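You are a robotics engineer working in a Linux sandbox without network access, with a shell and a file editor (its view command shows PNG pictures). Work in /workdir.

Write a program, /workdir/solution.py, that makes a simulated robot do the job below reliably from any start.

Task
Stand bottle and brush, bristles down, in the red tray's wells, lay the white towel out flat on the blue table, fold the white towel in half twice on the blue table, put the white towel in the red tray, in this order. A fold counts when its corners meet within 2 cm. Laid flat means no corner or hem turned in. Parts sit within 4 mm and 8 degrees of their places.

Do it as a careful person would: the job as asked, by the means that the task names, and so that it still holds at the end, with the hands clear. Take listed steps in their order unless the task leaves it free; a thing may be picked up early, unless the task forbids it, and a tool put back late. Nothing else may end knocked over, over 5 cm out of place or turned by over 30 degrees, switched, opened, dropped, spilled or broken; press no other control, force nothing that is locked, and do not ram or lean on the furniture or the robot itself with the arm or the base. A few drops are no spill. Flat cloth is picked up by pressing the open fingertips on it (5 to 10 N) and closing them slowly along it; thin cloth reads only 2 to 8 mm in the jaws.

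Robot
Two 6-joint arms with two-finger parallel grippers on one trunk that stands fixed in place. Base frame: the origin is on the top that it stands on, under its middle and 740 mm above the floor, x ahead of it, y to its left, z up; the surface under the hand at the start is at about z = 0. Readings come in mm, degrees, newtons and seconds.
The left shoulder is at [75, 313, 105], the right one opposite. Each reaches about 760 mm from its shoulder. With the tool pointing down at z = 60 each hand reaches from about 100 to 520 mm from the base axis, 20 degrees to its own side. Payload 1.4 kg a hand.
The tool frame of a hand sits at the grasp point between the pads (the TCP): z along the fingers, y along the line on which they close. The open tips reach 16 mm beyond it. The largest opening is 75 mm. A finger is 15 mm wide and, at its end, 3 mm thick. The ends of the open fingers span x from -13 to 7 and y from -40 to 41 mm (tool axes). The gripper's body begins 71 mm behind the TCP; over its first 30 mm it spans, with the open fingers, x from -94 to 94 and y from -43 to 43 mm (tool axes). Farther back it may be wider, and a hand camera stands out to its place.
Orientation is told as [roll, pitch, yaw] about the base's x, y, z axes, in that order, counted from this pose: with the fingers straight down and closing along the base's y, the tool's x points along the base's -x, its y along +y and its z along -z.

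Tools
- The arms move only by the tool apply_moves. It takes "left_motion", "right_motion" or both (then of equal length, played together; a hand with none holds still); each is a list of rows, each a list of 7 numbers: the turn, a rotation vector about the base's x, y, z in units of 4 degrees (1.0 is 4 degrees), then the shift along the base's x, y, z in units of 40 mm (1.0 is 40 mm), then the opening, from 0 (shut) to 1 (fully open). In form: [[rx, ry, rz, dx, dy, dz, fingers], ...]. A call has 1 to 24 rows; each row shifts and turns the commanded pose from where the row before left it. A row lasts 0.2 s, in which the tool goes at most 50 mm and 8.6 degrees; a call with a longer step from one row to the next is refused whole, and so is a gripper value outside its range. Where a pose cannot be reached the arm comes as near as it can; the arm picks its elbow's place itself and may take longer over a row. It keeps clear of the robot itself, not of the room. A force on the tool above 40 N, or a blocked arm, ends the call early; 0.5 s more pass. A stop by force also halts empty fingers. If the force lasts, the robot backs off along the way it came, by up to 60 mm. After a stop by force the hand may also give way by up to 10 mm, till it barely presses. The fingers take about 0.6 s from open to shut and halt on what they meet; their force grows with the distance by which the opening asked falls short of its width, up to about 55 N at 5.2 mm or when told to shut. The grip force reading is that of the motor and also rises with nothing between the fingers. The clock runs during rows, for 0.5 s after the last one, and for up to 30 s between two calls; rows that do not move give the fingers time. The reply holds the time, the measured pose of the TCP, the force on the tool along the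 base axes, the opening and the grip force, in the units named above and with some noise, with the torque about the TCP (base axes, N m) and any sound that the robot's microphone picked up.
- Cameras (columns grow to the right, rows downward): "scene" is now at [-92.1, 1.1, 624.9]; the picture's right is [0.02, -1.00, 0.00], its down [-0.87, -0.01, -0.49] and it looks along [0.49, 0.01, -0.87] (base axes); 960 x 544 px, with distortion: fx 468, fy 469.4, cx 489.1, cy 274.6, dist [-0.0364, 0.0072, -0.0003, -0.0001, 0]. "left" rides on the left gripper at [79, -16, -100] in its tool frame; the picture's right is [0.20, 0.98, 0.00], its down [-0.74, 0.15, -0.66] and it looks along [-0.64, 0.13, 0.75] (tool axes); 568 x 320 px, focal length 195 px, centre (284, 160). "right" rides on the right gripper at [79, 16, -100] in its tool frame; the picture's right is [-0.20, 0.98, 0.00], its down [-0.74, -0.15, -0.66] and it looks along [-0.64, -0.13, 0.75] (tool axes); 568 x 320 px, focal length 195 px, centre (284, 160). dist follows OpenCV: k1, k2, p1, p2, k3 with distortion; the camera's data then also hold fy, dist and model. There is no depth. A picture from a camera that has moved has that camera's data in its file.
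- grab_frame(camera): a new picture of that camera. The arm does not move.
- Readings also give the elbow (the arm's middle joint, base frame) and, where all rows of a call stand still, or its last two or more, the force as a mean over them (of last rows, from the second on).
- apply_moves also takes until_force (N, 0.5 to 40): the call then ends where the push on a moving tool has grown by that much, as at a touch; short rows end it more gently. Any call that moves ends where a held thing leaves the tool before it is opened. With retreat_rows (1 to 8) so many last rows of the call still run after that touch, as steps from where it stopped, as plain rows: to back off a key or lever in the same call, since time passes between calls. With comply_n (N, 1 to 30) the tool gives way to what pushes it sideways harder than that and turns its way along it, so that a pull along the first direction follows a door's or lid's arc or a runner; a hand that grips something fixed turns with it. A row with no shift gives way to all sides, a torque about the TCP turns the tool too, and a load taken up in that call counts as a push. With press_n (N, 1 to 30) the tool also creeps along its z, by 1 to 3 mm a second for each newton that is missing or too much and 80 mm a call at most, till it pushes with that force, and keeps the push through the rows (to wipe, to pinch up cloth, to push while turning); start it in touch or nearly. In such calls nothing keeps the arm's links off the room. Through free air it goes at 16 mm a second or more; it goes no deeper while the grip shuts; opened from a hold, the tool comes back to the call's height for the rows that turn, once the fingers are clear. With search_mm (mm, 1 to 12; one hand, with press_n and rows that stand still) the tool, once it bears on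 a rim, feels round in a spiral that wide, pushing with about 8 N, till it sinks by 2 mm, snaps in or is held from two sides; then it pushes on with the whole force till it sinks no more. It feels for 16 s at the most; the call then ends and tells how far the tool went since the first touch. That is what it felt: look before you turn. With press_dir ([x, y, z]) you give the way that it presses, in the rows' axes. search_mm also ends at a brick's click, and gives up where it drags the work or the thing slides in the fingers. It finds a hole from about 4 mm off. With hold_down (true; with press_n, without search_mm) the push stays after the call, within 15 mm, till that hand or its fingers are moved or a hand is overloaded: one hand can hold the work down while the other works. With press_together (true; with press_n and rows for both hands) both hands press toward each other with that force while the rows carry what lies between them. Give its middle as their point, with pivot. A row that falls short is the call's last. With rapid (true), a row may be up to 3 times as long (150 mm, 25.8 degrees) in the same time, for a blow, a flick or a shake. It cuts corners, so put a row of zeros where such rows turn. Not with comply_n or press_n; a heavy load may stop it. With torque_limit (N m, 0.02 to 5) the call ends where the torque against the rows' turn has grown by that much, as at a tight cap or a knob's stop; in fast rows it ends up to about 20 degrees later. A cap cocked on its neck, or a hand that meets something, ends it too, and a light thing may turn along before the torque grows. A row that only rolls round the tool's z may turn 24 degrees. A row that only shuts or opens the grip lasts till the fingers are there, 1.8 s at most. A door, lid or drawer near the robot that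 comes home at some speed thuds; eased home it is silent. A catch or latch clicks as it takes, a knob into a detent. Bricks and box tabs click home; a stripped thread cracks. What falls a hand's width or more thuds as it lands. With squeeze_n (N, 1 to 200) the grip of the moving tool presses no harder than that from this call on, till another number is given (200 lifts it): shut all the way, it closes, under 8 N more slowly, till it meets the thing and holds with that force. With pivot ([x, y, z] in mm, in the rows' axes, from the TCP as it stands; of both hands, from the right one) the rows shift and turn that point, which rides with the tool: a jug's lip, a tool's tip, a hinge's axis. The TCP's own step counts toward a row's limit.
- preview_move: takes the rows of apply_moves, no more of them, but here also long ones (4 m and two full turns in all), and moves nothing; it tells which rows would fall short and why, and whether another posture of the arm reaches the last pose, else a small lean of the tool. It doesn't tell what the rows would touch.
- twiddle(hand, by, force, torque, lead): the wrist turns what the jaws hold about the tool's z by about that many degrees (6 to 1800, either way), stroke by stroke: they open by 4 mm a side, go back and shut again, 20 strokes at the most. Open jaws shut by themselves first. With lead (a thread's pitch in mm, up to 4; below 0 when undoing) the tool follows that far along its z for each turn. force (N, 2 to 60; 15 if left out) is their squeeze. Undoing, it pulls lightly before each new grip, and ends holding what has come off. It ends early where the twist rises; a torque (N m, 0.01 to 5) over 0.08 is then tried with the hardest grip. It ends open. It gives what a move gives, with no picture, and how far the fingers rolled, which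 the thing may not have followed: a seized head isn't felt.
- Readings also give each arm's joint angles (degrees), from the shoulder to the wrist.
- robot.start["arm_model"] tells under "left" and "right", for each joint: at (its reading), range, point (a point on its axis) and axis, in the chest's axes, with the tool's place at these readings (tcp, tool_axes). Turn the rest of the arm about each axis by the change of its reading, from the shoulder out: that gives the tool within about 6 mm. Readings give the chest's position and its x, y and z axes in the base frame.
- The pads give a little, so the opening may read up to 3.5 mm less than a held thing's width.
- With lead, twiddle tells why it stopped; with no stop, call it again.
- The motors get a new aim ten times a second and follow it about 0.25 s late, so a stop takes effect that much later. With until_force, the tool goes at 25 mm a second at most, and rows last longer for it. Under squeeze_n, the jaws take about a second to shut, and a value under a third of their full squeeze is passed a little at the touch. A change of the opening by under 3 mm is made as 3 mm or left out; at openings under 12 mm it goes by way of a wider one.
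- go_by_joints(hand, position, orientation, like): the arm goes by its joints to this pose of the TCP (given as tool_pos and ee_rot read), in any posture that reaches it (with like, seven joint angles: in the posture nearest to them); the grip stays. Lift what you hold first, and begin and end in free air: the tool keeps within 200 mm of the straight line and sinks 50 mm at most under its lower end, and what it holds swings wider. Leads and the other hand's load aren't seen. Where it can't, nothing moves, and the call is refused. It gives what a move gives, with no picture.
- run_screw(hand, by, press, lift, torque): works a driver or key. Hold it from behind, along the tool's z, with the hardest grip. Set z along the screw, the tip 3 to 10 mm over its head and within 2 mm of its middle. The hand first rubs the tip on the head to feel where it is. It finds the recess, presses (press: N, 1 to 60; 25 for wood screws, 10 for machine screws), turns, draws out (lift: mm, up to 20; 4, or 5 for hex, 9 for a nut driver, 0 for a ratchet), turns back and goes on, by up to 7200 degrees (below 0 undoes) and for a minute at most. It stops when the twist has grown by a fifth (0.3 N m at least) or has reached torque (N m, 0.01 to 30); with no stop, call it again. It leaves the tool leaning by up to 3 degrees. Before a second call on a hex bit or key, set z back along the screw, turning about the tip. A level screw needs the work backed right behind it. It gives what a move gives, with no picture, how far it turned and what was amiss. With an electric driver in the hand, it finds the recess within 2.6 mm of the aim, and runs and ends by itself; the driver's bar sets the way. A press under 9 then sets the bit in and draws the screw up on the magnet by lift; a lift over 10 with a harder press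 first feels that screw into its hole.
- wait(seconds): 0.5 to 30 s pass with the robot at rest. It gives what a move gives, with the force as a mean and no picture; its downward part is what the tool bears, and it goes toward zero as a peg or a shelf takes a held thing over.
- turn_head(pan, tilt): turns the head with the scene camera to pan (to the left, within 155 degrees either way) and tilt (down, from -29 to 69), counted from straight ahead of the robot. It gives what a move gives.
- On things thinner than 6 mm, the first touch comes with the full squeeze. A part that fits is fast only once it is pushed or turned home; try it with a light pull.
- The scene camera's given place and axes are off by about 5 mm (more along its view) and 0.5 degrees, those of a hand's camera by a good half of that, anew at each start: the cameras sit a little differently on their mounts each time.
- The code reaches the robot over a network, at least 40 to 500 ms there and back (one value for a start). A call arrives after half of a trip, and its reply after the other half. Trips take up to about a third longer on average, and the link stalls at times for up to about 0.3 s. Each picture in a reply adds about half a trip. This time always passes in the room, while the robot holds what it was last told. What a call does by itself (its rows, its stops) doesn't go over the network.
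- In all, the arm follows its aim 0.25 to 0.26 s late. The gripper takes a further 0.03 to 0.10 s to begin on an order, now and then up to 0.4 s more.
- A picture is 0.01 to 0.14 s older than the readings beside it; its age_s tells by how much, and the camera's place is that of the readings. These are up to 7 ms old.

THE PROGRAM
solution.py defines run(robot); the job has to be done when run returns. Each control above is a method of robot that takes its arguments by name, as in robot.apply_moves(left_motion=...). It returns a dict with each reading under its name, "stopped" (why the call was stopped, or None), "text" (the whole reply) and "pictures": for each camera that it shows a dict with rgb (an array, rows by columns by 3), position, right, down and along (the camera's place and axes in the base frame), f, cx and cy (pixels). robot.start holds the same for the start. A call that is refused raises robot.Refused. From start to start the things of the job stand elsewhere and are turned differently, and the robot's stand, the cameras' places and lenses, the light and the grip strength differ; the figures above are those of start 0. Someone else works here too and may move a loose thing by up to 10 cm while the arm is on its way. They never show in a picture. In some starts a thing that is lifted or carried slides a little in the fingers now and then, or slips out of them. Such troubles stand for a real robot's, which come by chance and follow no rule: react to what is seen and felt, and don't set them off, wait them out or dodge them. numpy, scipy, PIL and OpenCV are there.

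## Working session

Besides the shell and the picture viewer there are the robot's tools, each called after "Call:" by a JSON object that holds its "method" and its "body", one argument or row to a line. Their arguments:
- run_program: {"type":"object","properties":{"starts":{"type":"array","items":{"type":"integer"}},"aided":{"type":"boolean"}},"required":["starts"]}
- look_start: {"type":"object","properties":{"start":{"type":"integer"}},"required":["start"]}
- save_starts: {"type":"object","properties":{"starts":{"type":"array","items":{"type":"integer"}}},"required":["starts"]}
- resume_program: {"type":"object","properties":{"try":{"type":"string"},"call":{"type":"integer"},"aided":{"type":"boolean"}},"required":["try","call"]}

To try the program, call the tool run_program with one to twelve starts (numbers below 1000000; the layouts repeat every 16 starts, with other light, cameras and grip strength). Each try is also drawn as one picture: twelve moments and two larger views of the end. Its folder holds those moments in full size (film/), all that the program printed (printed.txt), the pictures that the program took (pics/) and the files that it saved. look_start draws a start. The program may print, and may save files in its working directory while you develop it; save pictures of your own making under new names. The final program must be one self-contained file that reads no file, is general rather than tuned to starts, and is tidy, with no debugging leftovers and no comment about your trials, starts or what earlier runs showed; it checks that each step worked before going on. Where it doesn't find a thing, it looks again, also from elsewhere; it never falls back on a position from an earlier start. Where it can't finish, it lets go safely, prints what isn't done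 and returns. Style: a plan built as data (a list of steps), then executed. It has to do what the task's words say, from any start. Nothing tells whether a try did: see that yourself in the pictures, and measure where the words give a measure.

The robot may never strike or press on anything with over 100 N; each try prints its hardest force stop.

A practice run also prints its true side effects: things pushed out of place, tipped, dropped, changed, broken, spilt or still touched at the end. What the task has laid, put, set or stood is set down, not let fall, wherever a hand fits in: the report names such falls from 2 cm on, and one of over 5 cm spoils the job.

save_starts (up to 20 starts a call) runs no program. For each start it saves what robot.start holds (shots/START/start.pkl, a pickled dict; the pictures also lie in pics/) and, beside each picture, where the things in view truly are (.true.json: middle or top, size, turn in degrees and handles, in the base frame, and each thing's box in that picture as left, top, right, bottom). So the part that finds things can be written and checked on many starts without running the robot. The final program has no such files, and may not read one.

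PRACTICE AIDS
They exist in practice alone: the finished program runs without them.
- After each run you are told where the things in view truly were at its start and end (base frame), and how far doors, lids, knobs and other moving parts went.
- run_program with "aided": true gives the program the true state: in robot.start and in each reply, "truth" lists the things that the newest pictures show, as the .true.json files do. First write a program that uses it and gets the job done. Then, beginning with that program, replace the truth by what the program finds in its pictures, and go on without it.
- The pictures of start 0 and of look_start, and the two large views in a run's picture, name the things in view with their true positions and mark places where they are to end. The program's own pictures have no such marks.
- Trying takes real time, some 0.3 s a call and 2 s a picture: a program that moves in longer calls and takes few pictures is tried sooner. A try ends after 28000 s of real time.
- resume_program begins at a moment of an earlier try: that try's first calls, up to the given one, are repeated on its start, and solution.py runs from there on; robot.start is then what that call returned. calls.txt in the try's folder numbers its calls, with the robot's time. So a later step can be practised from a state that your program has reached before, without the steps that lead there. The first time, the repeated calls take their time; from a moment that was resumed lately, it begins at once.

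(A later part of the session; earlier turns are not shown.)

Call:
{"method": "run_program", "body": {
  "starts": [177,178,179,181,182,184,185,186,187,189,190,191],
  "aided": true
}}

```text
start 177: the program ran to its end; ended at 416 s after 290 calls; force stops 0; side effects: none; picture: runs/080_start177/film.png
truly, at the start (base frame, mm): green spotter bottle middle [452.0, 267.0, 62.0], turned 42.0 degrees; tamping brush middle [479.0, 104.0, 53.0], turned 165.0 degrees; white towel middle [327.0, -183.0, 9.0], its own corners [[318.0, -276.0, 9.0], [557.0, -104.0, 18.0], [245.0, -23.0, 3.0], [141.0, -293.0, 3.0]], 67% lying open; blue table top [265.0, 10.0, 0.0], turned -90.0 degrees; red tray top [265.0, 168.0, 4.0], turned 90.0 degrees; red tray middle [265.0, 200.0, 18.0], turned 90.0 degrees; red carpet disc middle [291.0, -570.0, 24.0], turned 90.0 degrees; blue carpet disc middle [237.0, -570.0, 24.0], turned 90.0 degrees; disc stand middle [210.0, -570.0, 9.0], turned 90.0 degrees; green carpet disc middle [183.0, -570.0, 24.0], turned 90.0 degrees; clear press plate middle [255.0, 830.0, 20.0], turned 90.0 degrees; clear press plate middle [165.0, 830.0, 20.0], turned 90.0 degrees; plate board middle [165.0, 830.0, 9.0], turned 90.0 degrees; collecting vial middle [300.0, -665.0, 28.0], turned 90.0 degrees; yellow carpet disc middle [129.0, -570.0, 24.0], turned 90.0 degrees; collecting vial middle [248.0, -665.0, 28.0], turned 90.0 degrees
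truly, at the end (base frame, mm): green spotter bottle middle [220.0, 331.0, 66.0], turned 0.0 degrees; tamping brush middle [311.0, 332.0, 57.0], turned -90.0 degrees; white towel middle [265.0, 187.0, 17.0], its own corners [[340.0, 83.0, 14.0], [341.0, 87.0, 9.0], [330.0, 90.0, 27.0], [329.0, 85.0, 18.0]], 27% lying open; blue table top [265.0, 10.0, 0.0], turned -90.0 degrees; red tray top [265.0, 168.0, 4.0], turned 90.0 degrees; white extractor lid middle [65.0, -745.0, 21.0], turned 90.0 degrees; leaflet middle [-109.0, -870.0, 133.0], turned 90.0 degrees; collecting vial middle [144.0, -665.0, 28.0], turned 90.0 degrees; collecting vial middle [196.0, -665.0, 28.0], turned 90.0 degrees; residue extractor middle [222.0, -860.0, 46.0], turned 90.0 degrees; yellow carpet disc middle [129.0, -570.0, 24.0], turned 90.0 degrees; collecting vial middle [248.0, -665.0, 28.0], turned 90.0 degrees; green carpet disc middle [183.0, -570.0, 24.0], turned 90.0 degrees; disc stand middle [210.0, -570.0, 9.0], turned 90.0 degrees; blue carpet disc middle [237.0, -570.0, 24.0], turned 90.0 degrees; collecting vial middle [300.0, -665.0, 28.0], turned 90.0 degrees

start 178: the program ran to its end; ended at 447 s after 322 calls; force stops 0; side effects: none; picture: runs/080_start178/film.png
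truly, at the start (base frame, mm): green spotter bottle middle [456.0, 115.0, 62.0], turned 118.0 degrees; tamping brush middle [476.0, 297.0, 53.0], turned 25.0 degrees; white towel middle [354.0, -200.0, 9.0], its own corners [[397.0, -282.0, 9.0], [503.0, -8.0, 18.0], [198.0, -110.0, 3.0], [258.0, -394.0, 3.0]], 67% lying open; blue table top [265.0, 10.0, 0.0], turned -90.0 degrees; red tray top [265.0, 168.0, 4.0], turned 90.0 degrees; red tray middle [265.0, 200.0, 18.0], turned 90.0 degrees; red carpet disc middle [291.0, -570.0, 24.0], turned 90.0 degrees; blue carpet disc middle [237.0, -570.0, 24.0], turned 90.0 degrees; disc stand middle [210.0, -570.0, 9.0], turned 90.0 degrees; green carpet disc middle [183.0, -570.0, 24.0], turned 90.0 degrees; collecting vial middle [300.0, -665.0, 28.0], turned 90.0 degrees; yellow carpet disc middle [129.0, -570.0, 24.0], turned 90.0 degrees; collecting vial middle [248.0, -665.0, 28.0], turned 90.0 degrees; collecting vial middle [196.0, -665.0, 28.0], turned 90.0 degrees
truly, at the end (base frame, mm): green spotter bottle middle [481.0, 115.0, 62.0], turned 120.0 degrees; tamping brush middle [476.0, 297.0, 53.0], turned 25.0 degrees; white towel middle [354.0, -200.0, 9.0], its own corners [[397.0, -282.0, 9.0], [503.0, -8.0, 18.0], [198.0, -110.0, 3.0], [258.0, -394.0, 3.0]], 67% lying open; blue table top [265.0, 10.0, 0.0], turned -90.0 degrees; red tray top [265.0, 168.0, 4.0], turned 90.0 degrees; white extractor lid middle [65.0, -745.0, 21.0], turned 90.0 degrees; collecting vial middle [144.0, -665.0, 28.0], turned 90.0 degrees; leaflet middle [-109.0, -870.0, 133.0], turned 90.0 degrees; clear press plate middle [75.0, 830.0, 20.0], turned 90.0 degrees; collecting vial middle [196.0, -665.0, 28.0], turned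 90.0 degrees; residue extractor middle [222.0, -860.0, 46.0], turned 90.0 degrees; collecting vial middle [248.0, -665.0, 28.0], turned 90.0 degrees; plate board middle [165.0, 830.0, 9.0], turned 90.0 degrees; green carpet disc middle [183.0, -570.0, 24.0], turned 90.0 degrees; disc stand middle [210.0, -570.0, 9.0], turned 90.0 degrees; blue carpet disc middle [237.0, -570.0, 24.0], turned 90.0 degrees
stand the bottle in its well: the tray is not where it was
stand the bottle in its well: the tray is not where it was
stand the bottle in its well: the tray is not where it was
stand the bottle in its well: the tray is not where it was
stand the bottle in its well: the tray is not where it was
stand the bottle in its well: the tray is not where it was
stand the bottle in its well: the tray is not where it was
stand the bottle in its well: the tray is not where it was
Not done: stand the bottle in its well; stand the brush in its well; lay the towel out flat; fold the towel in half; draw the folded towel in line with the tray; fold the towel in half again; put the towel in the tray

start 179: the program ran to its end; ended at 412 s after 291 calls; force stops 0; side effects: none; picture: runs/080_start179/film.png
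truly, at the start (base frame, mm): green spotter bottle middle [426.0, 75.0, 62.0], turned -162.0 degrees; tamping brush middle [414.0, 279.0, 53.0], turned -138.0 degrees; white towel middle [285.0, -236.0, 9.0], its own corners [[341.0, -310.0, 9.0], [401.0, -22.0, 18.0], [116.0, -173.0, 3.0], [222.0, -443.0, 3.0]], 67% lying open; blue table top [265.0, 10.0, 0.0], turned -90.0 degrees; red tray top [265.0, 168.0, 4.0], turned 90.0 degrees; red tray middle [265.0, 200.0, 18.0], turned 90.0 degrees; red carpet disc middle [291.0, -570.0, 24.0], turned 90.0 degrees; blue carpet disc middle [237.0, -570.0, 24.0], turned 90.0 degrees; disc stand middle [210.0, -570.0, 9.0], turned 90.0 degrees; green carpet disc middle [183.0, -570.0, 24.0], turned 90.0 degrees; collecting vial middle [300.0, -665.0, 28.0], turned 90.0 degrees; yellow carpet disc middle [129.0, -570.0, 24.0], turned 90.0 degrees; collecting vial middle [248.0, -665.0, 28.0], turned 90.0 degrees; collecting vial middle [196.0, -665.0, 28.0], turned 90.0 degrees
truly, at the end (base frame, mm): green spotter bottle middle [220.0, 330.0, 66.0], turned -170.0 degrees; tamping brush middle [310.0, 331.0, 57.0], turned -91.0 degrees; white towel middle [272.0, -324.0, 14.0], its own corners [[332.0, -435.0, 19.0], [339.0, -431.0, 3.0], [319.0, -411.0, 14.0], [257.0, -406.0, 14.0]], 27% lying open; blue table top [265.0, 10.0, 0.0], turned -90.0 degrees; red tray top [265.0, 167.0, 4.0], turned 90.0 degrees; white extractor lid middle [65.0, -745.0, 21.0], turned 90.0 degrees; collecting vial middle [144.0, -665.0, 28.0], turned 90.0 degrees; leaflet middle [-109.0, -870.0, 133.0], turned 90.0 degrees; collecting vial middle [196.0, -665.0, 28.0], turned 90.0 degrees; yellow carpet disc middle [129.0, -570.0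, 24.0], turned 90.0 degrees; residue extractor middle [222.0, -860.0, 46.0], turned 90.0 degrees; clear press plate middle [75.0, 830.0, 20.0], turned 90.0 degrees; collecting vial middle [248.0, -665.0, 28.0], turned 90.0 degrees; green carpet disc middle [183.0, -570.0, 24.0], turned 90.0 degrees; plate board middle [165.0, 830.0, 9.0], turned 90.0 degrees; disc stand middle [210.0, -570.0, 9.0], turned 90.0 degrees
stand the bottle in its well: the bottle is not where it should be
Not done: fold the towel in half again; put the towel in the tray

start 181: the program ran to its end; ended at 584 s after 400 calls; force stops 0; side effects: none; picture: runs/080_start181/film.png
truly, at the start (base frame, mm): green spotter bottle middle [493.0, -15.0, 62.0], turned -85.0 degrees; tamping brush middle [527.0, 221.0, 53.0], turned -32.0 degrees; white towel middle [319.0, -284.0, 9.0], its own corners [[321.0, -377.0, 9.0], [538.0, -178.0, 18.0], [219.0, -135.0, 3.0], [147.0, -416.0, 3.0]], 67% lying open; blue table top [265.0, -40.0, 0.0], turned -90.0 degrees; red tray top [265.0, 118.0, 4.0], turned 90.0 degrees; red tray middle [265.0, 150.0, 18.0], turned 90.0 degrees; red carpet disc middle [291.0, -620.0, 24.0], turned 90.0 degrees; blue carpet disc middle [237.0, -620.0, 24.0], turned 90.0 degrees; disc stand middle [210.0, -620.0, 9.0], turned 90.0 degrees; green carpet disc middle [183.0, -620.0, 24.0], turned 90.0 degrees; yellow carpet disc middle [129.0, -620.0, 24.0], turned 90.0 degrees; collecting vial middle [300.0, -715.0, 28.0], turned 90.0 degrees
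truly, at the end (base frame, mm): green spotter bottle middle [220.0, 281.0, 66.0], turned -111.0 degrees; tamping brush middle [310.0, 281.0, 57.0], turned -91.0 degrees; white towel middle [262.0, 126.0, 17.0], its own corners [[344.0, 30.0, 13.0], [339.0, 31.0, 7.0], [345.0, 48.0, 29.0], [341.0, 34.0, 19.0]], 27% lying open; blue table top [265.0, -40.0, 0.0], turned -90.0 degrees; red tray top [265.0, 117.0, 4.0], turned 90.0 degrees; white extractor lid middle [65.0, -795.0, 21.0], turned 90.0 degrees; collecting vial middle [144.0, -715.0, 28.0], turned 90.0 degrees; leaflet middle [-109.0, -920.0, 133.0], turned 90.0 degrees; collecting vial middle [196.0, -715.0, 28.0], turned 90.0 degrees; yellow carpet disc middle [129.0, -620.0, 24.0], turned 90.0 degrees; plate board middle [165.0, 780.0, 9.0], turned 90.0 degrees; green carpet disc middle [183.0, -620.0, 24.0], turned 90.0 degrees; collecting vial middle [248.0, -715.0, 28.0], turned 90.0 degrees; residue extractor middle [222.0, -910.0, 46.0], turned 90.0 degrees; disc stand middle [210.0, -620.0, 9.0], turned 90.0 degrees; blue carpet disc middle [237.0, -620.0, 24.0], turned 90.0 degrees
fold the towel in half: a hand was stopped while it carried the towel
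fold the towel in half: a hand was stopped while it carried the towel

start 182: the program ran to its end; ended at 396 s after 275 calls; force stops 0; side effects: none; picture: runs/080_start182/film.png
truly, at the start (base frame, mm): green spotter bottle middle [431.0, 157.0, 62.0], turned 112.0 degrees; tamping brush middle [498.0, 232.0, 53.0], turned -131.0 degrees; white towel middle [336.0, -199.0, 9.0], its own corners [[324.0, -291.0, 9.0], [569.0, -129.0, 18.0], [260.0, -36.0, 3.0], [146.0, -302.0, 3.0]], 67% lying open; blue table top [265.0, 10.0, 0.0], turned -90.0 degrees; red tray top [265.0, 168.0, 4.0], turned 90.0 degrees; red tray middle [265.0, 200.0, 18.0], turned 90.0 degrees; red carpet disc middle [291.0, -570.0, 24.0], turned 90.0 degrees; blue carpet disc middle [237.0, -570.0, 24.0], turned 90.0 degrees; disc stand middle [210.0, -570.0, 9.0], turned 90.0 degrees; green carpet disc middle [183.0, -570.0, 24.0], turned 90.0 degrees; collecting vial middle [300.0, -665.0, 28.0], turned 90.0 degrees; yellow carpet disc middle [129.0, -570.0, 24.0], turned 90.0 degrees; collecting vial middle [248.0, -665.0, 28.0], turned 90.0 degrees; collecting vial middle [196.0, -665.0, 28.0], turned 90.0 degrees
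truly, at the end (base frame, mm): green spotter bottle middle [220.0, 331.0, 66.0], turned 87.0 degrees; tamping brush middle [311.0, 332.0, 57.0], turned -90.0 degrees; white towel middle [260.0, 172.0, 17.0], its own corners [[342.0, 78.0, 12.0], [343.0, 85.0, 7.0], [344.0, 91.0, 24.0], [347.0, 87.0, 18.0]], 27% lying open; blue table top [265.0, 10.0, 0.0], turned -90.0 degrees; red tray top [265.0, 168.0, 4.0], turned 90.0 degrees; white extractor lid middle [65.0, -745.0, 21.0], turned 90.0 degrees; leaflet middle [-109.0, -870.0, 133.0], turned 90.0 degrees; collecting vial middle [144.0, -665.0, 28.0], turned 90.0 degrees; collecting vial middle [196.0, -665.0, 28.0], turned 90.0 degrees; yellow carpet disc middle [129.0, -570.0, 24.0], turned 90.0 degrees; residue extractor middle [222.0, -860.0, 46.0], turned 90.0 degrees; collecting vial middle [248.0, -665.0, 28.0], turned 90.0 degrees; green carpet disc middle [183.0, -570.0, 24.0], turned 90.0 degrees; disc stand middle [210.0, -570.0, 9.0], turned 90.0 degrees; blue carpet disc middle [237.0, -570.0, 24.0], turned 90.0 degrees; collecting vial middle [300.0, -665.0, 28.0], turned 90.0 degrees

start 184: the program ran to its end; ended at 440 s after 279 calls; force stops 0; side effects: none; picture: runs/080_start184/film.png
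truly, at the start (base frame, mm): green spotter bottle middle [464.0, 70.0, 62.0], turned -161.0 degrees; tamping brush middle [482.0, 248.0, 53.0], turned 1.0 degrees; white towel middle [281.0, -312.0, 9.0], its own corners [[329.0, -391.0, 9.0], [418.0, -111.0, 18.0], [119.0, -232.0, 3.0], [197.0, -511.0, 3.0]], 66% lying open; blue table top [265.0, -90.0, 0.0], turned -90.0 degrees; red tray top [265.0, 68.0, 4.0], turned 90.0 degrees; red tray middle [265.0, 100.0, 18.0], turned 90.0 degrees; red carpet disc middle [291.0, -670.0, 24.0], turned 90.0 degrees; blue carpet disc middle [237.0, -670.0, 24.0], turned 90.0 degrees; disc stand middle [210.0, -670.0, 9.0], turned 90.0 degrees; green carpet disc middle [183.0, -670.0, 24.0], turned 90.0 degrees
truly, at the end (base frame, mm): green spotter bottle middle [221.0, 231.0, 66.0], turned -120.0 degrees; tamping brush middle [310.0, 231.0, 57.0], turned -88.0 degrees; white towel middle [259.0, 84.0, 17.0], its own corners [[341.0, -11.0, 12.0], [342.0, 2.0, 7.0], [338.0, -1.0, 28.0], [345.0, -4.0, 17.0]], 26% lying open; blue table top [265.0, -90.0, 0.0], turned -90.0 degrees; red tray top [265.0, 68.0, 4.0], turned 90.0 degrees; clear press plate middle [75.0, 730.0, 20.0], turned 90.0 degrees; collecting vial middle [144.0, -765.0, 28.0], turned 90.0 degrees; white extractor lid middle [65.0, -845.0, 21.0], turned 90.0 degrees; yellow carpet disc middle [129.0, -670.0, 24.0], turned 90.0 degrees; collecting vial middle [196.0, -765.0, 28.0], turned 90.0 degrees; plate board middle [165.0, 730.0, 9.0], turned 90.0 degrees; green carpet disc middle [183.0, -670.0, 24.0], turned 90.0 degrees; disc stand middle [210.0, -670.0, 9.0], turned 90.0 degrees; collecting vial middle [248.0, -765.0, 28.0], turned 90.0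 degrees; leaflet middle [-109.0, -970.0, 133.0], turned 90.0 degrees; blue carpet disc middle [237.0, -670.0, 24.0], turned 90.0 degrees

start 185: the program ran to its end; ended at 426 s after 304 calls; force stops 0; side effects: none; picture: runs/080_start185/film.png
truly, at the start (base frame, mm): green spotter bottle middle [423.0, 122.0, 62.0], turned -107.0 degrees; tamping brush middle [537.0, 190.0, 53.0], turned 138.0 degrees; white towel middle [300.0, -242.0, 9.0], its own corners [[330.0, -330.0, 9.0], [477.0, -75.0, 18.0], [160.0, -129.0, 3.0], [175.0, -418.0, 3.0]], 66% lying open; blue table top [265.0, 10.0, 0.0], turned -90.0 degrees; red tray top [265.0, 168.0, 4.0], turned 90.0 degrees; red tray middle [265.0, 200.0, 18.0], turned 90.0 degrees; red carpet disc middle [291.0, -570.0, 24.0], turned 90.0 degrees; blue carpet disc middle [237.0, -570.0, 24.0], turned 90.0 degrees; disc stand middle [210.0, -570.0, 9.0], turned 90.0 degrees; green carpet disc middle [183.0, -570.0, 24.0], turned 90.0 degrees; collecting vial middle [300.0, -665.0, 28.0], turned 90.0 degrees; yellow carpet disc middle [129.0, -570.0, 24.0], turned 90.0 degrees; collecting vial middle [248.0, -665.0, 28.0], turned 90.0 degrees; collecting vial middle [196.0, -665.0, 28.0], turned 90.0 degrees
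truly, at the end (base frame, mm): green spotter bottle middle [221.0, 332.0, 66.0], turned -123.0 degrees; tamping brush middle [311.0, 331.0, 57.0], turned 90.0 degrees; white towel middle [275.0, 180.0, 16.0], its own corners [[353.0, 76.0, 14.0], [353.0, 83.0, 7.0], [354.0, 98.0, 25.0], [355.0, 89.0, 19.0]], 27% lying open; blue table top [265.0, 10.0, 0.0], turned -90.0 degrees; red tray top [265.0, 168.0, 4.0], turned 90.0 degrees; white extractor lid middle [65.0, -745.0, 21.0], turned 90.0 degrees; leaflet middle [-109.0, -870.0, 133.0], turned 90.0 degrees; collecting vial middle [144.0, -665.0, 28.0], turned 90.0 degrees; clear press plate middle [75.0, 830.0, 20.0], turned 90.0 degrees; collecting vial middle [196.0, -665.0, 28.0], turned 90.0 degrees; yellow carpet disc middle [129.0, -570.0, 24.0], turned 90.0 degrees; residue extractor middle [222.0, -860.0, 46.0], turned 90.0 degrees; collecting vial middle [248.0, -665.0, 28.0], turned 90.0 degrees; plate board middle [165.0, 830.0, 9.0], turned 90.0 degrees; green carpet disc middle [183.0, -570.0, 24.0], turned 90.0 degrees; disc stand middle [210.0, -570.0, 9.0], turned 90.0 degrees

start 186: the program ran to its end; ended at 407 s after 275 calls; force stops 0; side effects: none; picture: runs/080_start186/film.png
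truly, at the start (base frame, mm): green spotter bottle middle [436.0, 232.0, 62.0], turned 79.0 degrees; tamping brush middle [416.0, 381.0, 53.0], turned 150.0 degrees; white towel middle [277.0, -216.0, 9.0], its own corners [[331.0, -292.0, 9.0], [397.0, -5.0, 18.0], [109.0, -149.0, 3.0], [209.0, -421.0, 3.0]], 67% lying open; blue table top [265.0, 10.0, 0.0], turned -90.0 degrees; red tray top [265.0, 168.0, 4.0], turned 90.0 degrees; red tray middle [265.0, 200.0, 18.0], turned 90.0 degrees; red carpet disc middle [291.0, -570.0, 24.0], turned 90.0 degrees; blue carpet disc middle [237.0, -570.0, 24.0], turned 90.0 degrees; clear press plate middle [255.0, 830.0, 20.0], turned 90.0 degrees; disc stand middle [210.0, -570.0, 9.0], turned 90.0 degrees; clear press plate middle [165.0, 830.0, 20.0], turned 90.0 degrees; plate board middle [165.0, 830.0, 9.0], turned 90.0 degrees; green carpet disc middle [183.0, -570.0, 24.0], turned 90.0 degrees; collecting vial middle [300.0, -665.0, 28.0], turned 90.0 degrees; yellow carpet disc middle [129.0, -570.0, 24.0], turned 90.0 degrees; collecting vial middle [248.0, -665.0, 28.0], turned 90.0 degrees
truly, at the end (base frame, mm): green spotter bottle middle [221.0, 331.0, 66.0], turned 43.0 degrees; tamping brush middle [311.0, 331.0, 57.0], turned 90.0 degrees; white towel middle [257.0, 183.0, 17.0], its own corners [[338.0, 88.0, 13.0], [334.0, 96.0, 7.0], [346.0, 103.0, 26.0], [343.0, 93.0, 16.0]], 28% lying open; blue table top [265.0, 10.0, 0.0], turned -90.0 degrees; red tray top [265.0, 168.0, 4.0], turned 90.0 degrees; white extractor lid middle [65.0, -745.0, 21.0], turned 90.0 degrees; collecting vial middle [144.0, -665.0, 28.0], turned 90.0 degrees; leaflet middle [-109.0, -870.0, 133.0], turned 90.0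 degrees; collecting vial middle [196.0, -665.0, 28.0], turned 90.0 degrees; yellow carpet disc middle [129.0, -570.0, 24.0], turned 90.0 degrees; residue extractor middle [222.0, -860.0, 46.0], turned 90.0 degrees; collecting vial middle [248.0, -665.0, 28.0], turned 90.0 degrees; green carpet disc middle [183.0, -570.0, 24.0], turned 90.0 degrees; disc stand middle [210.0, -570.0, 9.0], turned 90.0 degrees; blue carpet disc middle [237.0, -570.0, 24.0], turned 90.0 degrees; collecting vial middle [300.0, -665.0, 28.0], turned 90.0 degrees

start 187: the program ran to its end; ended at 559 s after 304 calls; force stops 0; side effects: none; picture: runs/080_start187/film.png
truly, at the start (base frame, mm): green spotter bottle middle [423.0, 241.0, 62.0], turned -60.0 degrees; tamping brush middle [512.0, 304.0, 53.0], turned 76.0 degrees; white towel middle [294.0, -281.0, 9.0], its own corners [[349.0, -356.0, 9.0], [411.0, -68.0, 18.0], [125.0, -217.0, 3.0], [230.0, -487.0, 3.0]], 67% lying open; blue table top [265.0, -40.0, 0.0], turned -90.0 degrees; red tray top [265.0, 118.0, 4.0], turned 90.0 degrees; red tray middle [265.0, 150.0, 18.0], turned 90.0 degrees; red carpet disc middle [291.0, -620.0, 24.0], turned 90.0 degrees; blue carpet disc middle [237.0, -620.0, 24.0], turned 90.0 degrees; disc stand middle [210.0, -620.0, 9.0], turned 90.0 degrees; green carpet disc middle [183.0, -620.0, 24.0], turned 90.0 degrees; yellow carpet disc middle [129.0, -620.0, 24.0], turned 90.0 degrees; collecting vial middle [300.0, -715.0, 28.0], turned 90.0 degrees
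truly, at the end (base frame, mm): green spotter bottle middle [219.0, 287.0, 66.0], turned -23.0 degrees; tamping brush middle [310.0, 285.0, 57.0], turned 88.0 degrees; white towel middle [265.0, 129.0, 17.0], its own corners [[346.0, 41.0, 8.0], [338.0, 34.0, 12.0], [343.0, 32.0, 17.0], [342.0, 37.0, 24.0]], 26% lying open; blue table top [265.0, -40.0, 0.0], turned -90.0 degrees; red tray top [260.0, 122.0, 4.0], turned 88.0 degrees; white extractor lid middle [65.0, -795.0, 21.0], turned 90.0 degrees; collecting vial middle [144.0, -715.0, 28.0], turned 90.0 degrees; clear press plate middle [75.0, 780.0, 20.0], turned 90.0 degrees; leaflet middle [-109.0, -920.0, 133.0], turned 90.0 degrees; yellow carpet disc middle [129.0, -620.0, 24.0], turned 90.0 degrees; collecting vial middle [196.0, -715.0, 28.0], turned 90.0 degrees; plate board middle [165.0, 780.0, 9.0], turned 90.0 degrees; green carpet disc middle [183.0, -620.0, 24.0], turned 90.0 degrees; collecting vial middle [248.0, -715.0, 28.0], turned 90.0 degrees; clear press plate middle [255.0, 780.0, 20.0], turned 90.0 degrees; residue extractor middle [222.0, -910.0, 46.0], turned 90.0 degrees

start 189: the program ran to its end; ended at 372 s after 262 calls; force stops 0; side effects: none; picture: runs/080_start189/film.png
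truly, at the start (base frame, mm): green spotter bottle middle [494.0, 352.0, 62.0], turned -1.0 degrees; tamping brush middle [427.0, 180.0, 53.0], turned 75.0 degrees; white towel middle [329.0, -194.0, 9.0], its own corners [[340.0, -286.0, 9.0], [536.0, -66.0, 18.0], [214.0, -54.0, 3.0], [171.0, -341.0, 3.0]], 67% lying open; blue table top [265.0, 10.0, 0.0], turned -90.0 degrees; red tray top [265.0, 168.0, 4.0], turned 90.0 degrees; red tray middle [265.0, 200.0, 18.0], turned 90.0 degrees; red carpet disc middle [291.0, -570.0, 24.0], turned 90.0 degrees; blue carpet disc middle [237.0, -570.0, 24.0], turned 90.0 degrees; disc stand middle [210.0, -570.0, 9.0], turned 90.0 degrees; clear press plate middle [255.0, 830.0, 20.0], turned 90.0 degrees; green carpet disc middle [183.0, -570.0, 24.0], turned 90.0 degrees; clear press plate middle [165.0, 830.0, 20.0], turned 90.0 degrees; plate board middle [165.0, 830.0, 9.0], turned 90.0 degrees; collecting vial middle [300.0, -665.0, 28.0], turned 90.0 degrees; yellow carpet disc middle [129.0, -570.0, 24.0], turned 90.0 degrees; clear press plate middle [75.0, 830.0, 20.0], turned 90.0 degrees
truly, at the end (base frame, mm): green spotter bottle middle [220.0, 332.0, 66.0], turned 36.0 degrees; tamping brush middle [311.0, 331.0, 57.0], turned 90.0 degrees; white towel middle [275.0, 173.0, 16.0], its own corners [[359.0, 83.0, 19.0], [359.0, 95.0, 7.0], [359.0, 91.0, 32.0], [360.0, 87.0, 27.0]], 27% lying open; blue table top [265.0, 10.0, 0.0], turned -90.0 degrees; red tray top [265.0, 168.0, 4.0], turned 90.0 degrees; white extractor lid middle [65.0, -745.0, 21.0], turned 90.0 degrees; leaflet middle [-109.0, -870.0, 133.0], turned 90.0 degrees; collecting vial middle [144.0, -665.0, 28.0], turned 90.0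 degrees; collecting vial middle [196.0, -665.0, 28.0], turned 90.0 degrees; residue extractor middle [222.0, -860.0, 46.0], turned 90.0 degrees; yellow carpet disc middle [129.0, -570.0, 24.0], turned 90.0 degrees; plate board middle [165.0, 830.0, 9.0], turned 90.0 degrees; collecting vial middle [248.0, -665.0, 28.0], turned 90.0 degrees; green carpet disc middle [183.0, -570.0, 24.0], turned 90.0 degrees; disc stand middle [210.0, -570.0, 9.0], turned 90.0 degrees; blue carpet disc middle [237.0, -570.0, 24.0], turned 90.0 degrees

start 190: the program ran to its end; ended at 626 s after 362 calls; force stops 0; side effects: none; picture: runs/080_start190/film.png
truly, at the start (base frame, mm): green spotter bottle middle [414.0, 442.0, 62.0], turned -119.0 degrees; tamping brush middle [508.0, 315.0, 53.0], turned 20.0 degrees; white towel middle [238.0, -129.0, 9.0], its own corners [[279.0, -212.0, 9.0], [391.0, 60.0, 18.0], [83.0, -36.0, 3.0], [138.0, -321.0, 3.0]], 67% lying open; blue table top [265.0, 60.0, 0.0], turned -90.0 degrees; red tray top [265.0, 218.0, 4.0], turned 90.0 degrees; red carpet disc middle [291.0, -520.0, 24.0], turned 90.0 degrees; red tray middle [265.0, 250.0, 18.0], turned 90.0 degrees; blue carpet disc middle [237.0, -520.0, 24.0], turned 90.0 degrees; disc stand middle [210.0, -520.0, 9.0], turned 90.0 degrees; green carpet disc middle [183.0, -520.0, 24.0], turned 90.0 degrees; collecting vial middle [300.0, -615.0, 28.0], turned 90.0 degrees; yellow carpet disc middle [129.0, -520.0, 24.0], turned 90.0 degrees; collecting vial middle [248.0, -615.0, 28.0], turned 90.0 degrees; clear press plate middle [165.0, 880.0, 20.0], turned 90.0 degrees; clear press plate middle [255.0, 880.0, 20.0], turned 90.0 degrees; plate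 board middle [165.0, 880.0, 9.0], turned 90.0 degrees
truly, at the end (base frame, mm): green spotter bottle middle [220.0, 381.0, 66.0], turned -80.0 degrees; tamping brush middle [310.0, 382.0, 57.0], turned 90.0 degrees; white towel middle [261.0, 227.0, 17.0], its own corners [[337.0, 128.0, 12.0], [337.0, 132.0, 7.0], [334.0, 136.0, 24.0], [331.0, 127.0, 18.0]], 26% lying open; blue table top [265.0, 60.0, 0.0], turned -90.0 degrees; red tray top [265.0, 218.0, 4.0], turned 90.0 degrees; leaflet middle [-109.0, -820.0, 133.0], turned 90.0 degrees; white extractor lid middle [65.0, -695.0, 21.0], turned 90.0 degrees; residue extractor middle [222.0, -810.0, 46.0], turned 90.0 degrees; collecting vial middle [196.0, -615.0, 28.0], turned 90.0 degrees; clear press plate middle [75.0, 880.0, 20.0], turned 90.0 degrees; clear press plate middle [165.0, 880.0, 20.0], turned 90.0 degrees; yellow carpet disc middle [129.0, -520.0, 24.0], turned 90.0 degrees; collecting vial middle [248.0, -615.0, 28.0], turned 90.0 degrees; plate board middle [165.0, 880.0, 9.0], turned 90.0 degrees; green carpet disc middle [183.0, -520.0, 24.0], turned 90.0 degrees; collecting vial middle [300.0, -615.0, 28.0], turned 90.0 degrees
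fold the towel in half: a hand was stopped while it carried the towel

start 191: the program ran to its end; ended at 505 s after 331 calls; force stops 0; side effects: none; picture: runs/080_start191/film.png
truly, at the start (base frame, mm): green spotter bottle middle [537.0, 229.0, 62.0], turned -44.0 degrees; tamping brush middle [499.0, 307.0, 53.0], turned 177.0 degrees; white towel middle [246.0, -147.0, 9.0], its own corners [[295.0, -226.0, 9.0], [380.0, 56.0, 18.0], [83.0, -69.0, 3.0], [165.0, -348.0, 3.0]], 67% lying open; blue table top [265.0, 110.0, 0.0], turned -90.0 degrees; red tray top [265.0, 268.0, 4.0], turned 90.0 degrees; red tray middle [265.0, 300.0, 18.0], turned 90.0 degrees; red carpet disc middle [291.0, -470.0, 24.0], turned 90.0 degrees; disc stand middle [210.0, -470.0, 9.0], turned 90.0 degrees; green carpet disc middle [183.0, -470.0, 24.0], turned 90.0 degrees; collecting vial middle [300.0, -565.0, 28.0], turned 90.0 degrees; collecting vial middle [248.0, -565.0, 28.0], turned 90.0 degrees; yellow carpet disc middle [129.0, -470.0, 24.0], turned 90.0 degrees; collecting vial middle [196.0, -565.0, 28.0], turned 90.0 degrees; collecting vial middle [144.0, -565.0, 28.0], turned 90.0 degrees
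truly, at the end (base frame, mm): green spotter bottle middle [221.0, 431.0, 66.0], turned -33.0 degrees; tamping brush middle [310.0, 431.0, 57.0], turned -89.0 degrees; white towel middle [271.0, 288.0, 17.0], its own corners [[350.0, 192.0, 13.0], [349.0, 202.0, 7.0], [360.0, 208.0, 21.0], [360.0, 208.0, 14.0]], 27% lying open; blue table top [265.0, 110.0, 0.0], turned -90.0 degrees; red tray top [265.0, 268.0, 4.0], turned 90.0 degrees; leaflet middle [-109.0, -770.0, 133.0], turned 90.0 degrees; white extractor lid middle [65.0, -645.0, 21.0], turned 90.0 degrees; residue extractor middle [222.0, -760.0, 46.0], turned 90.0 degrees; collecting vial middle [144.0, -565.0, 28.0], turned 90.0 degrees; collecting vial middle [196.0, -565.0, 28.0], turned 90.0 degrees; collecting vial middle [248.0, -565.0, 28.0], turned 90.0 degrees; yellow carpet disc middle [129.0, -470.0, 24.0], turned 90.0 degrees; green carpet disc middle [183.0, -470.0, 24.0], turned 90.0 degrees; collecting vial middle [300.0, -565.0, 28.0], turned 90.0 degrees; disc stand middle [210.0, -470.0, 9.0], turned 90.0 degrees; blue carpet disc middle [237.0, -470.0, 24.0], turned 90.0 degrees
stand the bottle in its well: the bottle is not in the fingers
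```

```bash
cd /workdir; head -40 runs/080_start178/notes.txt | cut -c1-230; cat src/g_parts.py
```

```text
   0.0 STEP <lambda>
   4.7 look 000 scene  [456.0, 115.0, 62.0] yaw 118.0 tilt 0
   4.7 find bottle 0.65 None
  11.9 look 001 left  [456.0, 115.0, 62.0] yaw 118.0 tilt 0
  11.9 find bottle 0.6 None
  11.9 straddle [11.9 -8.4 80. ] 0.02
  17.6 look 002 left  [456.0, 115.0, 62.0] yaw 118.0 tilt 0
  17.6 straddle [-4.6  2.9  3.1] 0.01
  19.5 look 003 left  [456.0, 115.0, 62.0] yaw 118.0 tilt 0
  19.5 straddle [-1.  -0.4  0.8] 0.01
  19.5 quarter [1.74]
  23.9 look 004 left  [457.0, 116.0, 62.0] yaw 118.0 tilt 0
  31.1 look 005 left  [217.0, 340.0, 107.0] yaw 100.0 tilt 2
  31.1 tray fit 0.22 15.1
  37.3 trouble L [460.1, 120.8, 151.2] [-1.2, -20.3, -23.0] F[-0.8, 0.3, -1.8] o36.8 g50.8 R [28.6, -757.2, 194.0] [-0.1, -24.7, -93.9] F[0.6, 1.4, -1.3] o75.1 g0.0 
  52.1 CHECK stand the bottle in its well
  57.3 look 006 scene  [460.0, 116.0, 62.0] yaw 118.0 tilt 0
  57.3 in well bottle [-0.  -0.1 -0. ] 0.08
  57.3 STEP <lambda>
  57.3 look 007 scene  [460.0, 116.0, 62.0] yaw 118.0 tilt 0
  57.3 find bottle 0.68 None
  63.8 look 008 left  [460.0, 116.0, 62.0] yaw 118.0 tilt 0
  63.8 find bottle 0.61 None
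  63.8 straddle [10.3 -8.1 80.5] 0.02
  67.0 look 009 left  [460.0, 116.0, 62.0] yaw 118.0 tilt 0
  67.0 straddle [-5.9  1.   6.9] 0.02
  71.5 look 010 left  [460.0, 116.0, 62.0] yaw 118.0 tilt 0
  71.5 straddle [-3.5  1.9 -3.9] 0.01
  75.9 look 011 left  [460.0, 116.0, 62.0] yaw 118.0 tilt 0
  75.9 straddle [-2.4 -2.3 -0.2] -0.01
  77.9 look 012 left  [460.0, 116.0, 62.0] yaw 118.0 tilt 0
  77.9 straddle [-0.1 -0.9 -0.6] -0.01
  77.9 quarter [2.97]
  82.1 look 013 left  [460.0, 116.0, 62.0] yaw 118.0 tilt 0
  89.3 look 014 left  [214.0, 347.0, 103.0] yaw 100.0 tilt 3
  89.3 tray fit 0.26 14.7
  95.8 trouble L [466.6, 118.1, 152.5] [-1.8, -20.7, -22.6] F[-5.5, 2.6, -4.3] o36.5 g50.7 R [28.5, -758.3, 193.6] [-0.1, -24.8, -93.9] F[-0.1, 1.0, -0.3] o75.1 g0.0 
 110.5 CHECK stand the bottle in its well
 115.8 look 015 scene  [463.0, 113.0, 62.0] yaw 119.0 tilt 0
 115.8 in well bottle [ 0.2 -0.8 -0.1] 0.07
# ---------------------------------------------------------------- bottle and brush

# Balls (x, y, z, radius) that cover the left hand with its camera, in the tool's axes.
HAND_BALLS = np.array([[x, side * y, z, radius] for side in (1, -1) for x, y, z, radius in (
    (-3, 40, 6, 11), (-8, 44, -18, 15), (-32, 44, -24, 14), (-10, 50, -52, 19), (-45, 50, -52, 19),
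    (-78, 50, -58, 17), (-20, 22, -94, 24), (-70, 22, -94, 24))] + [[90, -16, -110, 26], [45, -8, -128, 22]])
SHOULDER_BALLS = np.array([[60, 300, 60, 45], [70, 300, 115, 55]])


def part_balls(part, foot):
    sizes = (18, 23), (45, 21), (70, 20), (part.height - 12, 13)
    return np.array([[*(foot + UP * z), radius] for z, radius in sizes])


def clearance(poses, obstacles, held=None):
    """The least gap between the left hand (and a part that it holds upright) and the obstacles along a path."""
    least = 100.0
    for (start, rotation), (end, last_rotation) in zip(poses, poses[1:]):
        for share in np.linspace(0, 1, 12):
            position = start + share * (end - start)
            turned = turn(share * turn_between(rotation, last_rotation)) @ rotation
            if not reaches("left", position, pointing(turned, position - ARM_FOOT["left"], 8)) \
                    and not reaches("left", position, turned):
                return -100.0
            balls = np.c_[HAND_BALLS[:, :3] @ turned.T + position, HAND_BALLS[:, 3]]
            if held:
                balls = np.vstack([balls, part_balls(held, position - UP * held.grip_height)])
            gaps = np.linalg.norm(balls[:, None, :3] - obstacles[:, :3], axis=2) - balls[:, 3:] - obstacles[:, 3]
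            least = min(least, gaps.min(initial=least))
    return least


def carrying_path(cell, part, start, rotation, part_yaw, obstacles):
    """The clearest way from a grip to just over the part's well, and its clearance.

    It runs high enough for a part that slides down in the fingers to pass over the tray's wall.
    """
    goal = cell.in_tray(part.well) + UP * (part.grip_height + 38)
    yaw = yaw_of(rotation)
    if len(part.yaws) > 1:
        fitting = wrapped(bearing(cell.tray[1][:, 0]) - part_yaw, 180)
        spins = [fitting, fitting - 180 * np.sign(fitting)]
    else:
        spins = [bearing(goal - ARM_FOOT["left"]) + side - yaw for side in (0, 35, -35, 55, -55)]
    best = -np.inf, None, None
    for spin in spins:
        end = turn(UP * spin) @ rotation
        for rise, back, aside in ((85, 0, 0), (85, 80, 0), (85, 80, 70), (85, 80, -70), (145, 80, 0)):
            lifted = start + UP * rise
            via = lifted - back * heading(yaw) + aside * heading(yaw + 90)
            over = at_height(goal, lifted[2])
            path = [(start, rotation), (start + UP * 85, rotation), (via, rotation),
                    ((via + over) / 2, turn(UP * spin / 2) @ rotation), (over, end), (goal, end)]
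            gap = clearance(path + [(goal - UP * 38, end)], obstacles, part)
            merit = min(gap, 18) - (rise + back + abs(aside)) / 60 - abs(spin) / 90
            if merit > best[0]:
                best = merit, path[1:], gap
    return best[1:]


def choose_grip(cell, part, foot, part_yaw, obstacles):
    """A hand rotation that reaches the part and its well and keeps clear of the other part."""
    point = foot + UP * part.grip_height
    radial = bearing(point - ARM_FOOT["left"])
    best = -np.inf, None
    for aside in (0, 25, -25, 50, -50):
        upright = facing(radial + aside)
        least = next((lean for lean in range(10, 60, 3)
                      if reaches("left", point + UP * 25, pointing(upright, heading(radial + aside), lean))), None)
        for lean in (max(least, 20), least) if least else ():
            rotation = pointing(upright, heading(radial + aside), lean)
            gap = min(clearance([(point - 85 * rotation[:, 2], rotation), (point, rotation)], obstacles),
                      carrying_path(cell, part, point, rotation, part_yaw, obstacles)[1])
            if min(gap, 15) > best[0]:
                best = min(gap, 15), rotation
            if gap >= 15:
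                return rotation
    if best[0] < 0:
        raise Trouble(f"no hand fits to the {part.name}")
    return best[1]


def grip_from_above(point, axis):
    """A hand rotation that closes across a fallen part at a point, the fingers pointing to its foot if they can."""
    for yaw, lean, most in ((bearing(axis), 0, 25), (bearing(-axis), 28, 50), (bearing(axis), 0, 50)):
        rotation = leaned("left", point + 50 * UP, pointing(facing(yaw), heading(yaw), lean))
        if rotation is not None and -rotation[2, 2] > np.cos(np.radians(most)):
            return rotation
    raise Trouble("it lies out of reach")


def find_part(cell, view, part, tilt_slack, down=False):
    """Foot and rotation of a part, whether it stands or has fallen; down tells that it was last seen fallen."""
    standing = find_standing(view, part, cell.table, tilt_slack)
    to_beat = standing[2] + (-0.25 if down else 0.06) if standing else 0.0
    fallen = find_fallen(view, part, cell.table, tilt_slack, cell.tray) if to_beat < 0.71 else None
    best = fallen if fallen and fallen[2] > to_beat else standing
    NOTE('find', part.name, standing and round(standing[2], 2), fallen and (round(fallen[2], 2), fallen[0], fallen[1][:, 2] * 100))  #D
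    return best and best[:2]


def has_fallen(foot, rotation):
    return rotation[2, 2] < 0.97 or foot[2] > 20


def refit_part(view, part, foot, rotation, swings=()):
    """The part near where it was thought to be; it may have slid a little, or swung by one of these turns."""
    pivot = foot + rotation[:, 2] * part.grip_height
    across = view.axes[0]
    starts = [(0 * UP, -slide * rotation[:, 2]) for slide in (0, 9, 22, 35, 48)]
    starts += [(swing, 0 * UP) for swing in (9 * across, -9 * across, *swings)]
    fits = [fit_shape(view, part.shape, pivot + shift + turn(spin) @ (foot - pivot), turn(spin) @ rotation,
                      pivot + shift, [3, 3, 5, 3, 3, 3], (6, 4, 3, 2, 1.5, 1.5)) for spin, shift in starts]
    best = max(fits, key=lambda fit: fit[2])
    best = fits[0] if fits[0][2] > best[2] - 0.06 else best
    if best[2] < 0.35:
        raise Trouble(f"the {part.name} is not where it should be")
    return best[:2]


def refit_tray(cell, view, last):
    """The tray as the left hand's camera sees it, sought from where it last saw it and round its known place."""
    shifts = np.vstack([ring(12, 0, count=5), ring(25, 0, count=8)])
    guesses = [last] + [(cell.tray[0] + shift, cell.tray[1]) for shift in shifts]
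    fits = [fit_shape(view, TRAY, *guess, cell.rig.position("left"), [4, 4, 4, 8, 8, 5],
                      (14, 10, 8, 6, 4, 3, 2, 1.5, 1.5)) for guess in guesses]
    wells = (ROUND_WELL + SQUARE_WELL) / 2
    strays = [span(fit[0] + fit[1] @ wells - cell.in_tray(wells)) for fit in fits]
    (position, rotation, confirmed), stray = max(zip(fits, strays), key=lambda pair: pair[0][2] - pair[1] / 200)
    NOTE('tray fit', round(confirmed, 2), round(stray, 1))  #D
    if confirmed < 0.3 or stray > 40:
        raise Trouble("the tray is not where it was")
    return position, rotation


def settle_quarter_turn(part, sightings):
    """The last sighting's rotation, or that turned by a quarter where all the pictures together fit it better."""
    options = [turn(UP * yaw) for yaw in ((0, 90) if len(part.yaws) > 1 else (0,))]
    scores = [sum(fit_shape(view, part.shape, foot, rotation @ option, foot + rotation[:, 2] * part.grip_height,
                            [2, 2, 8, 3, 3, 3], (4, 3, 2, 1.5, 1.5))[2] for view, foot, rotation in sightings)
              for option in options]
    NOTE('quarter', np.round(scores, 2).tolist())  #D
    return sightings[-1][2] @ options[int(np.argmax(scores))]


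def approach_part(cell, part, foot, rotation, obstacles):
    """Hover before the part until the hand's camera finds it where it was expected; gives that sighting."""
    for _ in range(4):
        if has_fallen(foot, rotation):
            aim, back, gap = foot + rotation[:, 2] * part.height / 2, 145, 46
            grip = grip_from_above(foot + rotation[:, 2] * part.top_height, rotation[:, 2])
            grip = within_reach("left", aim - back * grip[:, 2], grip)
        else:
            aim, back, gap = foot + rotation[:, 2] * part.grip_height, 85, FULL_OPENING
            grip = choose_grip(cell, part, foot, bearing(rotation[:, 0]), obstacles)
        cell.rig.travel({"left": (aim - back * grip[:, 2], grip)}, gap=gap)
        view = cell.look("left")
        seen = find_part(cell, view, part, 3.0, has_fallen(foot, rotation))
        if seen is None:
            break
        if span(seen[0] - foot) < 30 and seen[1][:, 2] @ rotation[:, 2] > 0.9 \
                and has_fallen(*seen) == has_fallen(foot, rotation):
            return view, *seen
        foot, rotation = seen
    raise Trouble(f"the {part.name} is no longer there")


def straddle_part(cell, part, sighting, short=0.0, within=(3.5, 1.5, 4)):
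    """Bring the open fingers squarely to both sides of the part, short of its axis; gives the last sighting."""
    rig, sightings = cell.rig, [sighting]
    for _ in range(5):
        _, foot, rotation = sightings[-1]
        axis, (_, closing, fingers) = rotation[:, 2], rig.rotation("left").T
        point = foot + axis * part.grip_height - short * fingers
        miss = rig.rotation("left").T @ (point - rig.position("left"))
        NOTE('straddle', miss, round(closing @ axis, 2))  #D
        if np.all(abs(miss) < within) and abs(closing @ axis) < 0.05:
            break
        square = np.cross(np.cross(axis, closing), axis)
        rig.go("left", point, aligning(closing, square / np.linalg.norm(square)) @ rig.rotation("left"), pace=20)
        rig.settle({"left": point}, 1.0)
        view = cell.look("left")
        sightings.append((view, *refit_part(view, part, foot, rotation)))
    return *sightings[-1][:2], settle_quarter_turn(part, sightings)


def turn_upright(cell, part, rotation):
    """Stand a part held across its top in the tray, and bring the hand over it while the grip is slack.

    The place and the way that the hand leans are those in which the arm can lean far. Gives foot and rotation.
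    """
    rig, held = cell.rig, cell.rig.rotation("left").T @ rotation
    if held[0, 2] < 0:
        foot, away, yaw, most = cell.in_tray([-70, -125, 4]), heading(0), 0, 70
    else:
        foot, away, yaw, most = cell.in_tray([60, -125, 4]), heading(-118), 62, 48
    slanted = pointing(facing(yaw), away, min(np.degrees(np.arccos(-held[2, 2])), most))
    top = foot + slanted @ held[:, 2] * part.grip_height
    rig.travel({"left": (top + 20 * away + 55 * UP, slanted)}, height=175 + 75 * rotation[2, 2])
    rig.go("left", top + 14 * UP, pace=10, until_force=12)
    rig.bear_down("left", 2, rows=4)
    SHOW('stood', ['left'])  #D
    rig.fingers(["left"], 0, rows=2, squeeze_n=4)
    rig.go("left", foot + UP * part.grip_height, pointing(facing(yaw), heading(yaw), 10), pace=6)
    SHOW('swung', ['left'])  #D
    rig.fingers(["left"], 0, rows=4, squeeze_n=200)
    rig.shift(["left"], 40 * UP, pace=15)
    still_holding(rig, ["left"], part.name)
    rotation = rig.rotation("left") @ held
    return refit_part(cell.look("left"), part, rig.position("left") - UP * part.grip_height,
                      aligning(rotation[:, 2], UP) @ rotation, [angle * left_of(away) for angle in (-20, 20, 35)])


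def grasp_part(cell, part, sighting):
    """Take the part, upright; gives it with the grip that holds it, and its foot and rotation in the tool's axes."""
    rig = cell.rig
    if has_fallen(*sighting[1:]):
        part = part._replace(grip_height=part.top_height, grip_width=part.top_width)
        sighting = straddle_part(cell, part, straddle_part(cell, part, sighting, 55, (12, 12, 12)), 24, (2.5, 2.5, 3))
        rig.nudge({"left": 17 * rig.rotation("left")[:, 2]}, pace=6)
        rig.fingers(["left"], part.grip_width + 12)
        rig.fingers(["left"], 0, rows=4, squeeze_n=200)
        SHOW('taken', ['left'])  #D
        still_holding(rig, ["left"], part.name)
        part = part._replace(grip_height=part.top_height + 7)
        foot, rotation = turn_upright(cell, part, sighting[2])
        NOTE('hangs', foot, rotation[:, 2] * 100)  #D
    else:
        _, foot, rotation = straddle_part(cell, part, sighting)
        rig.fingers(["left"], part.grip_width + 12)
        rig.fingers(["left"], 0, rows=4, squeeze_n=200)
        rig.fingers(["left"], 0, rows=3)
        if abs(rig.opening("left") - part.grip_width) > 3:
            raise Trouble(f"the {part.name} does not sit straight in the fingers")
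        foot, rotation = refit_part(cell.look("left"), part, foot, rotation)
    return part, (rig.rotation("left").T @ (foot - rig.position("left")), rig.rotation("left").T @ rotation)


def carry_part(rig, part, path):
    """Follow a path; a part that has slid in the fingers and was caught again is carried on."""
    for pose in path:
        arrived = rig.go("left", *pose, pace=30)
        still_holding(rig, ["left"], part.name)
        if not arrived and not ("left the tool" in str(rig.now["stopped"]) and rig.go("left", *pose, pace=30)):
            raise Trouble(f"the {part.name} was stopped on its way")


def seat_part(cell, part, held):
    """Lower the held part into its well, guided by the hand's camera."""
    rig, (origin, tray), on_rim, presses = cell.rig, cell.tray, False, 0
    for _ in range(12):
        still_holding(rig, ["left"], part.name)
        view, hand, tool = cell.look("left"), rig.position("left"), rig.rotation("left")
        origin, tray = refit_tray(cell, view, (origin, tray))
        foot, rotation = refit_part(view, part, hand + tool @ held[0], tool @ held[1])
        height = (foot - origin) @ tray[:, 2]
        if on_rim and abs(height - part.rim) < 6:
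            ray = foot - view.origin
            foot = foot + ray * (part.rim - height) / (ray @ tray[:, 2])
        held = tool.T @ (foot - hand), tool.T @ rotation

        to_base = cell.tray[1] @ tray.T
        tilt = turn_between(np.eye(3), aligning(to_base @ rotation[:, 2], UP))
        twist = -wrapped(bearing(tray.T @ rotation[:, 0]), 180) if len(part.yaws) > 1 else 0.0
        spin = tilt * (np.linalg.norm(tilt) > 6) + UP * twist * (abs(twist) > 3)
        miss = to_base @ (origin + tray @ at_height(part.well, part.rim + 4) - foot)
        NOTE('seat', part.name, presses, on_rim, round(height, 1), miss, tilt, round(twist, 1))  #D
        if on_rim:
            rig.lift_off(["left"], 4)
        lever = to_base @ (hand - foot)
        goal = hand + miss + turn(spin) @ lever - lever
        if spin.any():
            rig.go("left", goal, turn(spin) @ tool, pace=15)
        rig.settle({"left": goal}, 0.8)
        on_rim = not spin.any() and span(miss) < (8 if on_rim else 3.5)
        if on_rim:
            height, presses = rig.position("left")[2], presses + 1
            if presses > 2:
                rig.press(["left"], 5, rows=8, search_mm=5)
                NOTE('search', rig.now['text'][:400])  #D
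            rig.bear_down("left", 5)
            NOTE('sunk', height - rig.position("left")[2])  #D
            if height - rig.position("left")[2] > part.rim - 9:
                return
    raise Trouble(f"the {part.name} does not go into its well")


def standing_in_well(cell, view, part):
    foot = cell.in_tray(part.well)
    seen, rotation, confirmed = fit_shape(view, part.shape, foot, cell.tray[1], foot,
                                          [2, 2, 2, 3, 3, 2], (3, 2, 1.5, 1.5))
    NOTE('in well', part.name, seen - foot, round(confirmed, 2))  #D
    return confirmed > 0.4 and np.linalg.norm(seen - foot) < 8 and rotation[2, 2] > 0.99


def stand_part(cell, name):
    rig, part = cell.rig, PARTS[name]
    other, = (other for other in PARTS.values() if other is not part)

    def locate(view):
        found = find_part(cell, view, part, 0.3)
        return found and (found, find_standing(view, other, cell.table, 0.3))

    try:
        found, standing = cell.survey(locate, name)
    except Trouble:
        rig.travel({"left": (ARM_FOOT["left"] + 380 * heading(-45) + 220 * UP, facing(-45))}, height=220)
        found, standing = cell.survey(locate, name, park=False)
    obstacles = np.vstack([SHOULDER_BALLS, part_balls(other, standing[0] if standing else cell.in_tray(other.well))])
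    part, held = grasp_part(cell, part, approach_part(cell, part, *found, obstacles))
    path, _ = carrying_path(cell, part, at_height(rig.position("left"), part.grip_height), rig.rotation("left"),
                            bearing(rig.rotation("left") @ held[1][:, 0]), obstacles)
    carry_part(rig, part, path[:-1])
    if rig.opening("left") > part.grip_width - 4:
        carry_part(rig, part, path[-1:])
    try:
        seat_part(cell, part, held)
    except Trouble:
        carry_part(rig, part, path[-2::-1])
        raise
    cell.tray_shift = at_height(rig.position("left") - cell.in_tray(part.well), 0)
    NOTE('tray shift', cell.tray_shift)  #D
    rig.fingers(["left"], part.grip_width + 22, rows=2, squeeze_n=200)
    rig.go("left", rig.position("left") - 85 * rig.rotation("left")[:, 2], pace=20)


def part_stands(cell, name):
    return cell.survey(lambda view: standing_in_well(cell, view, PARTS[name]), "tray")
```

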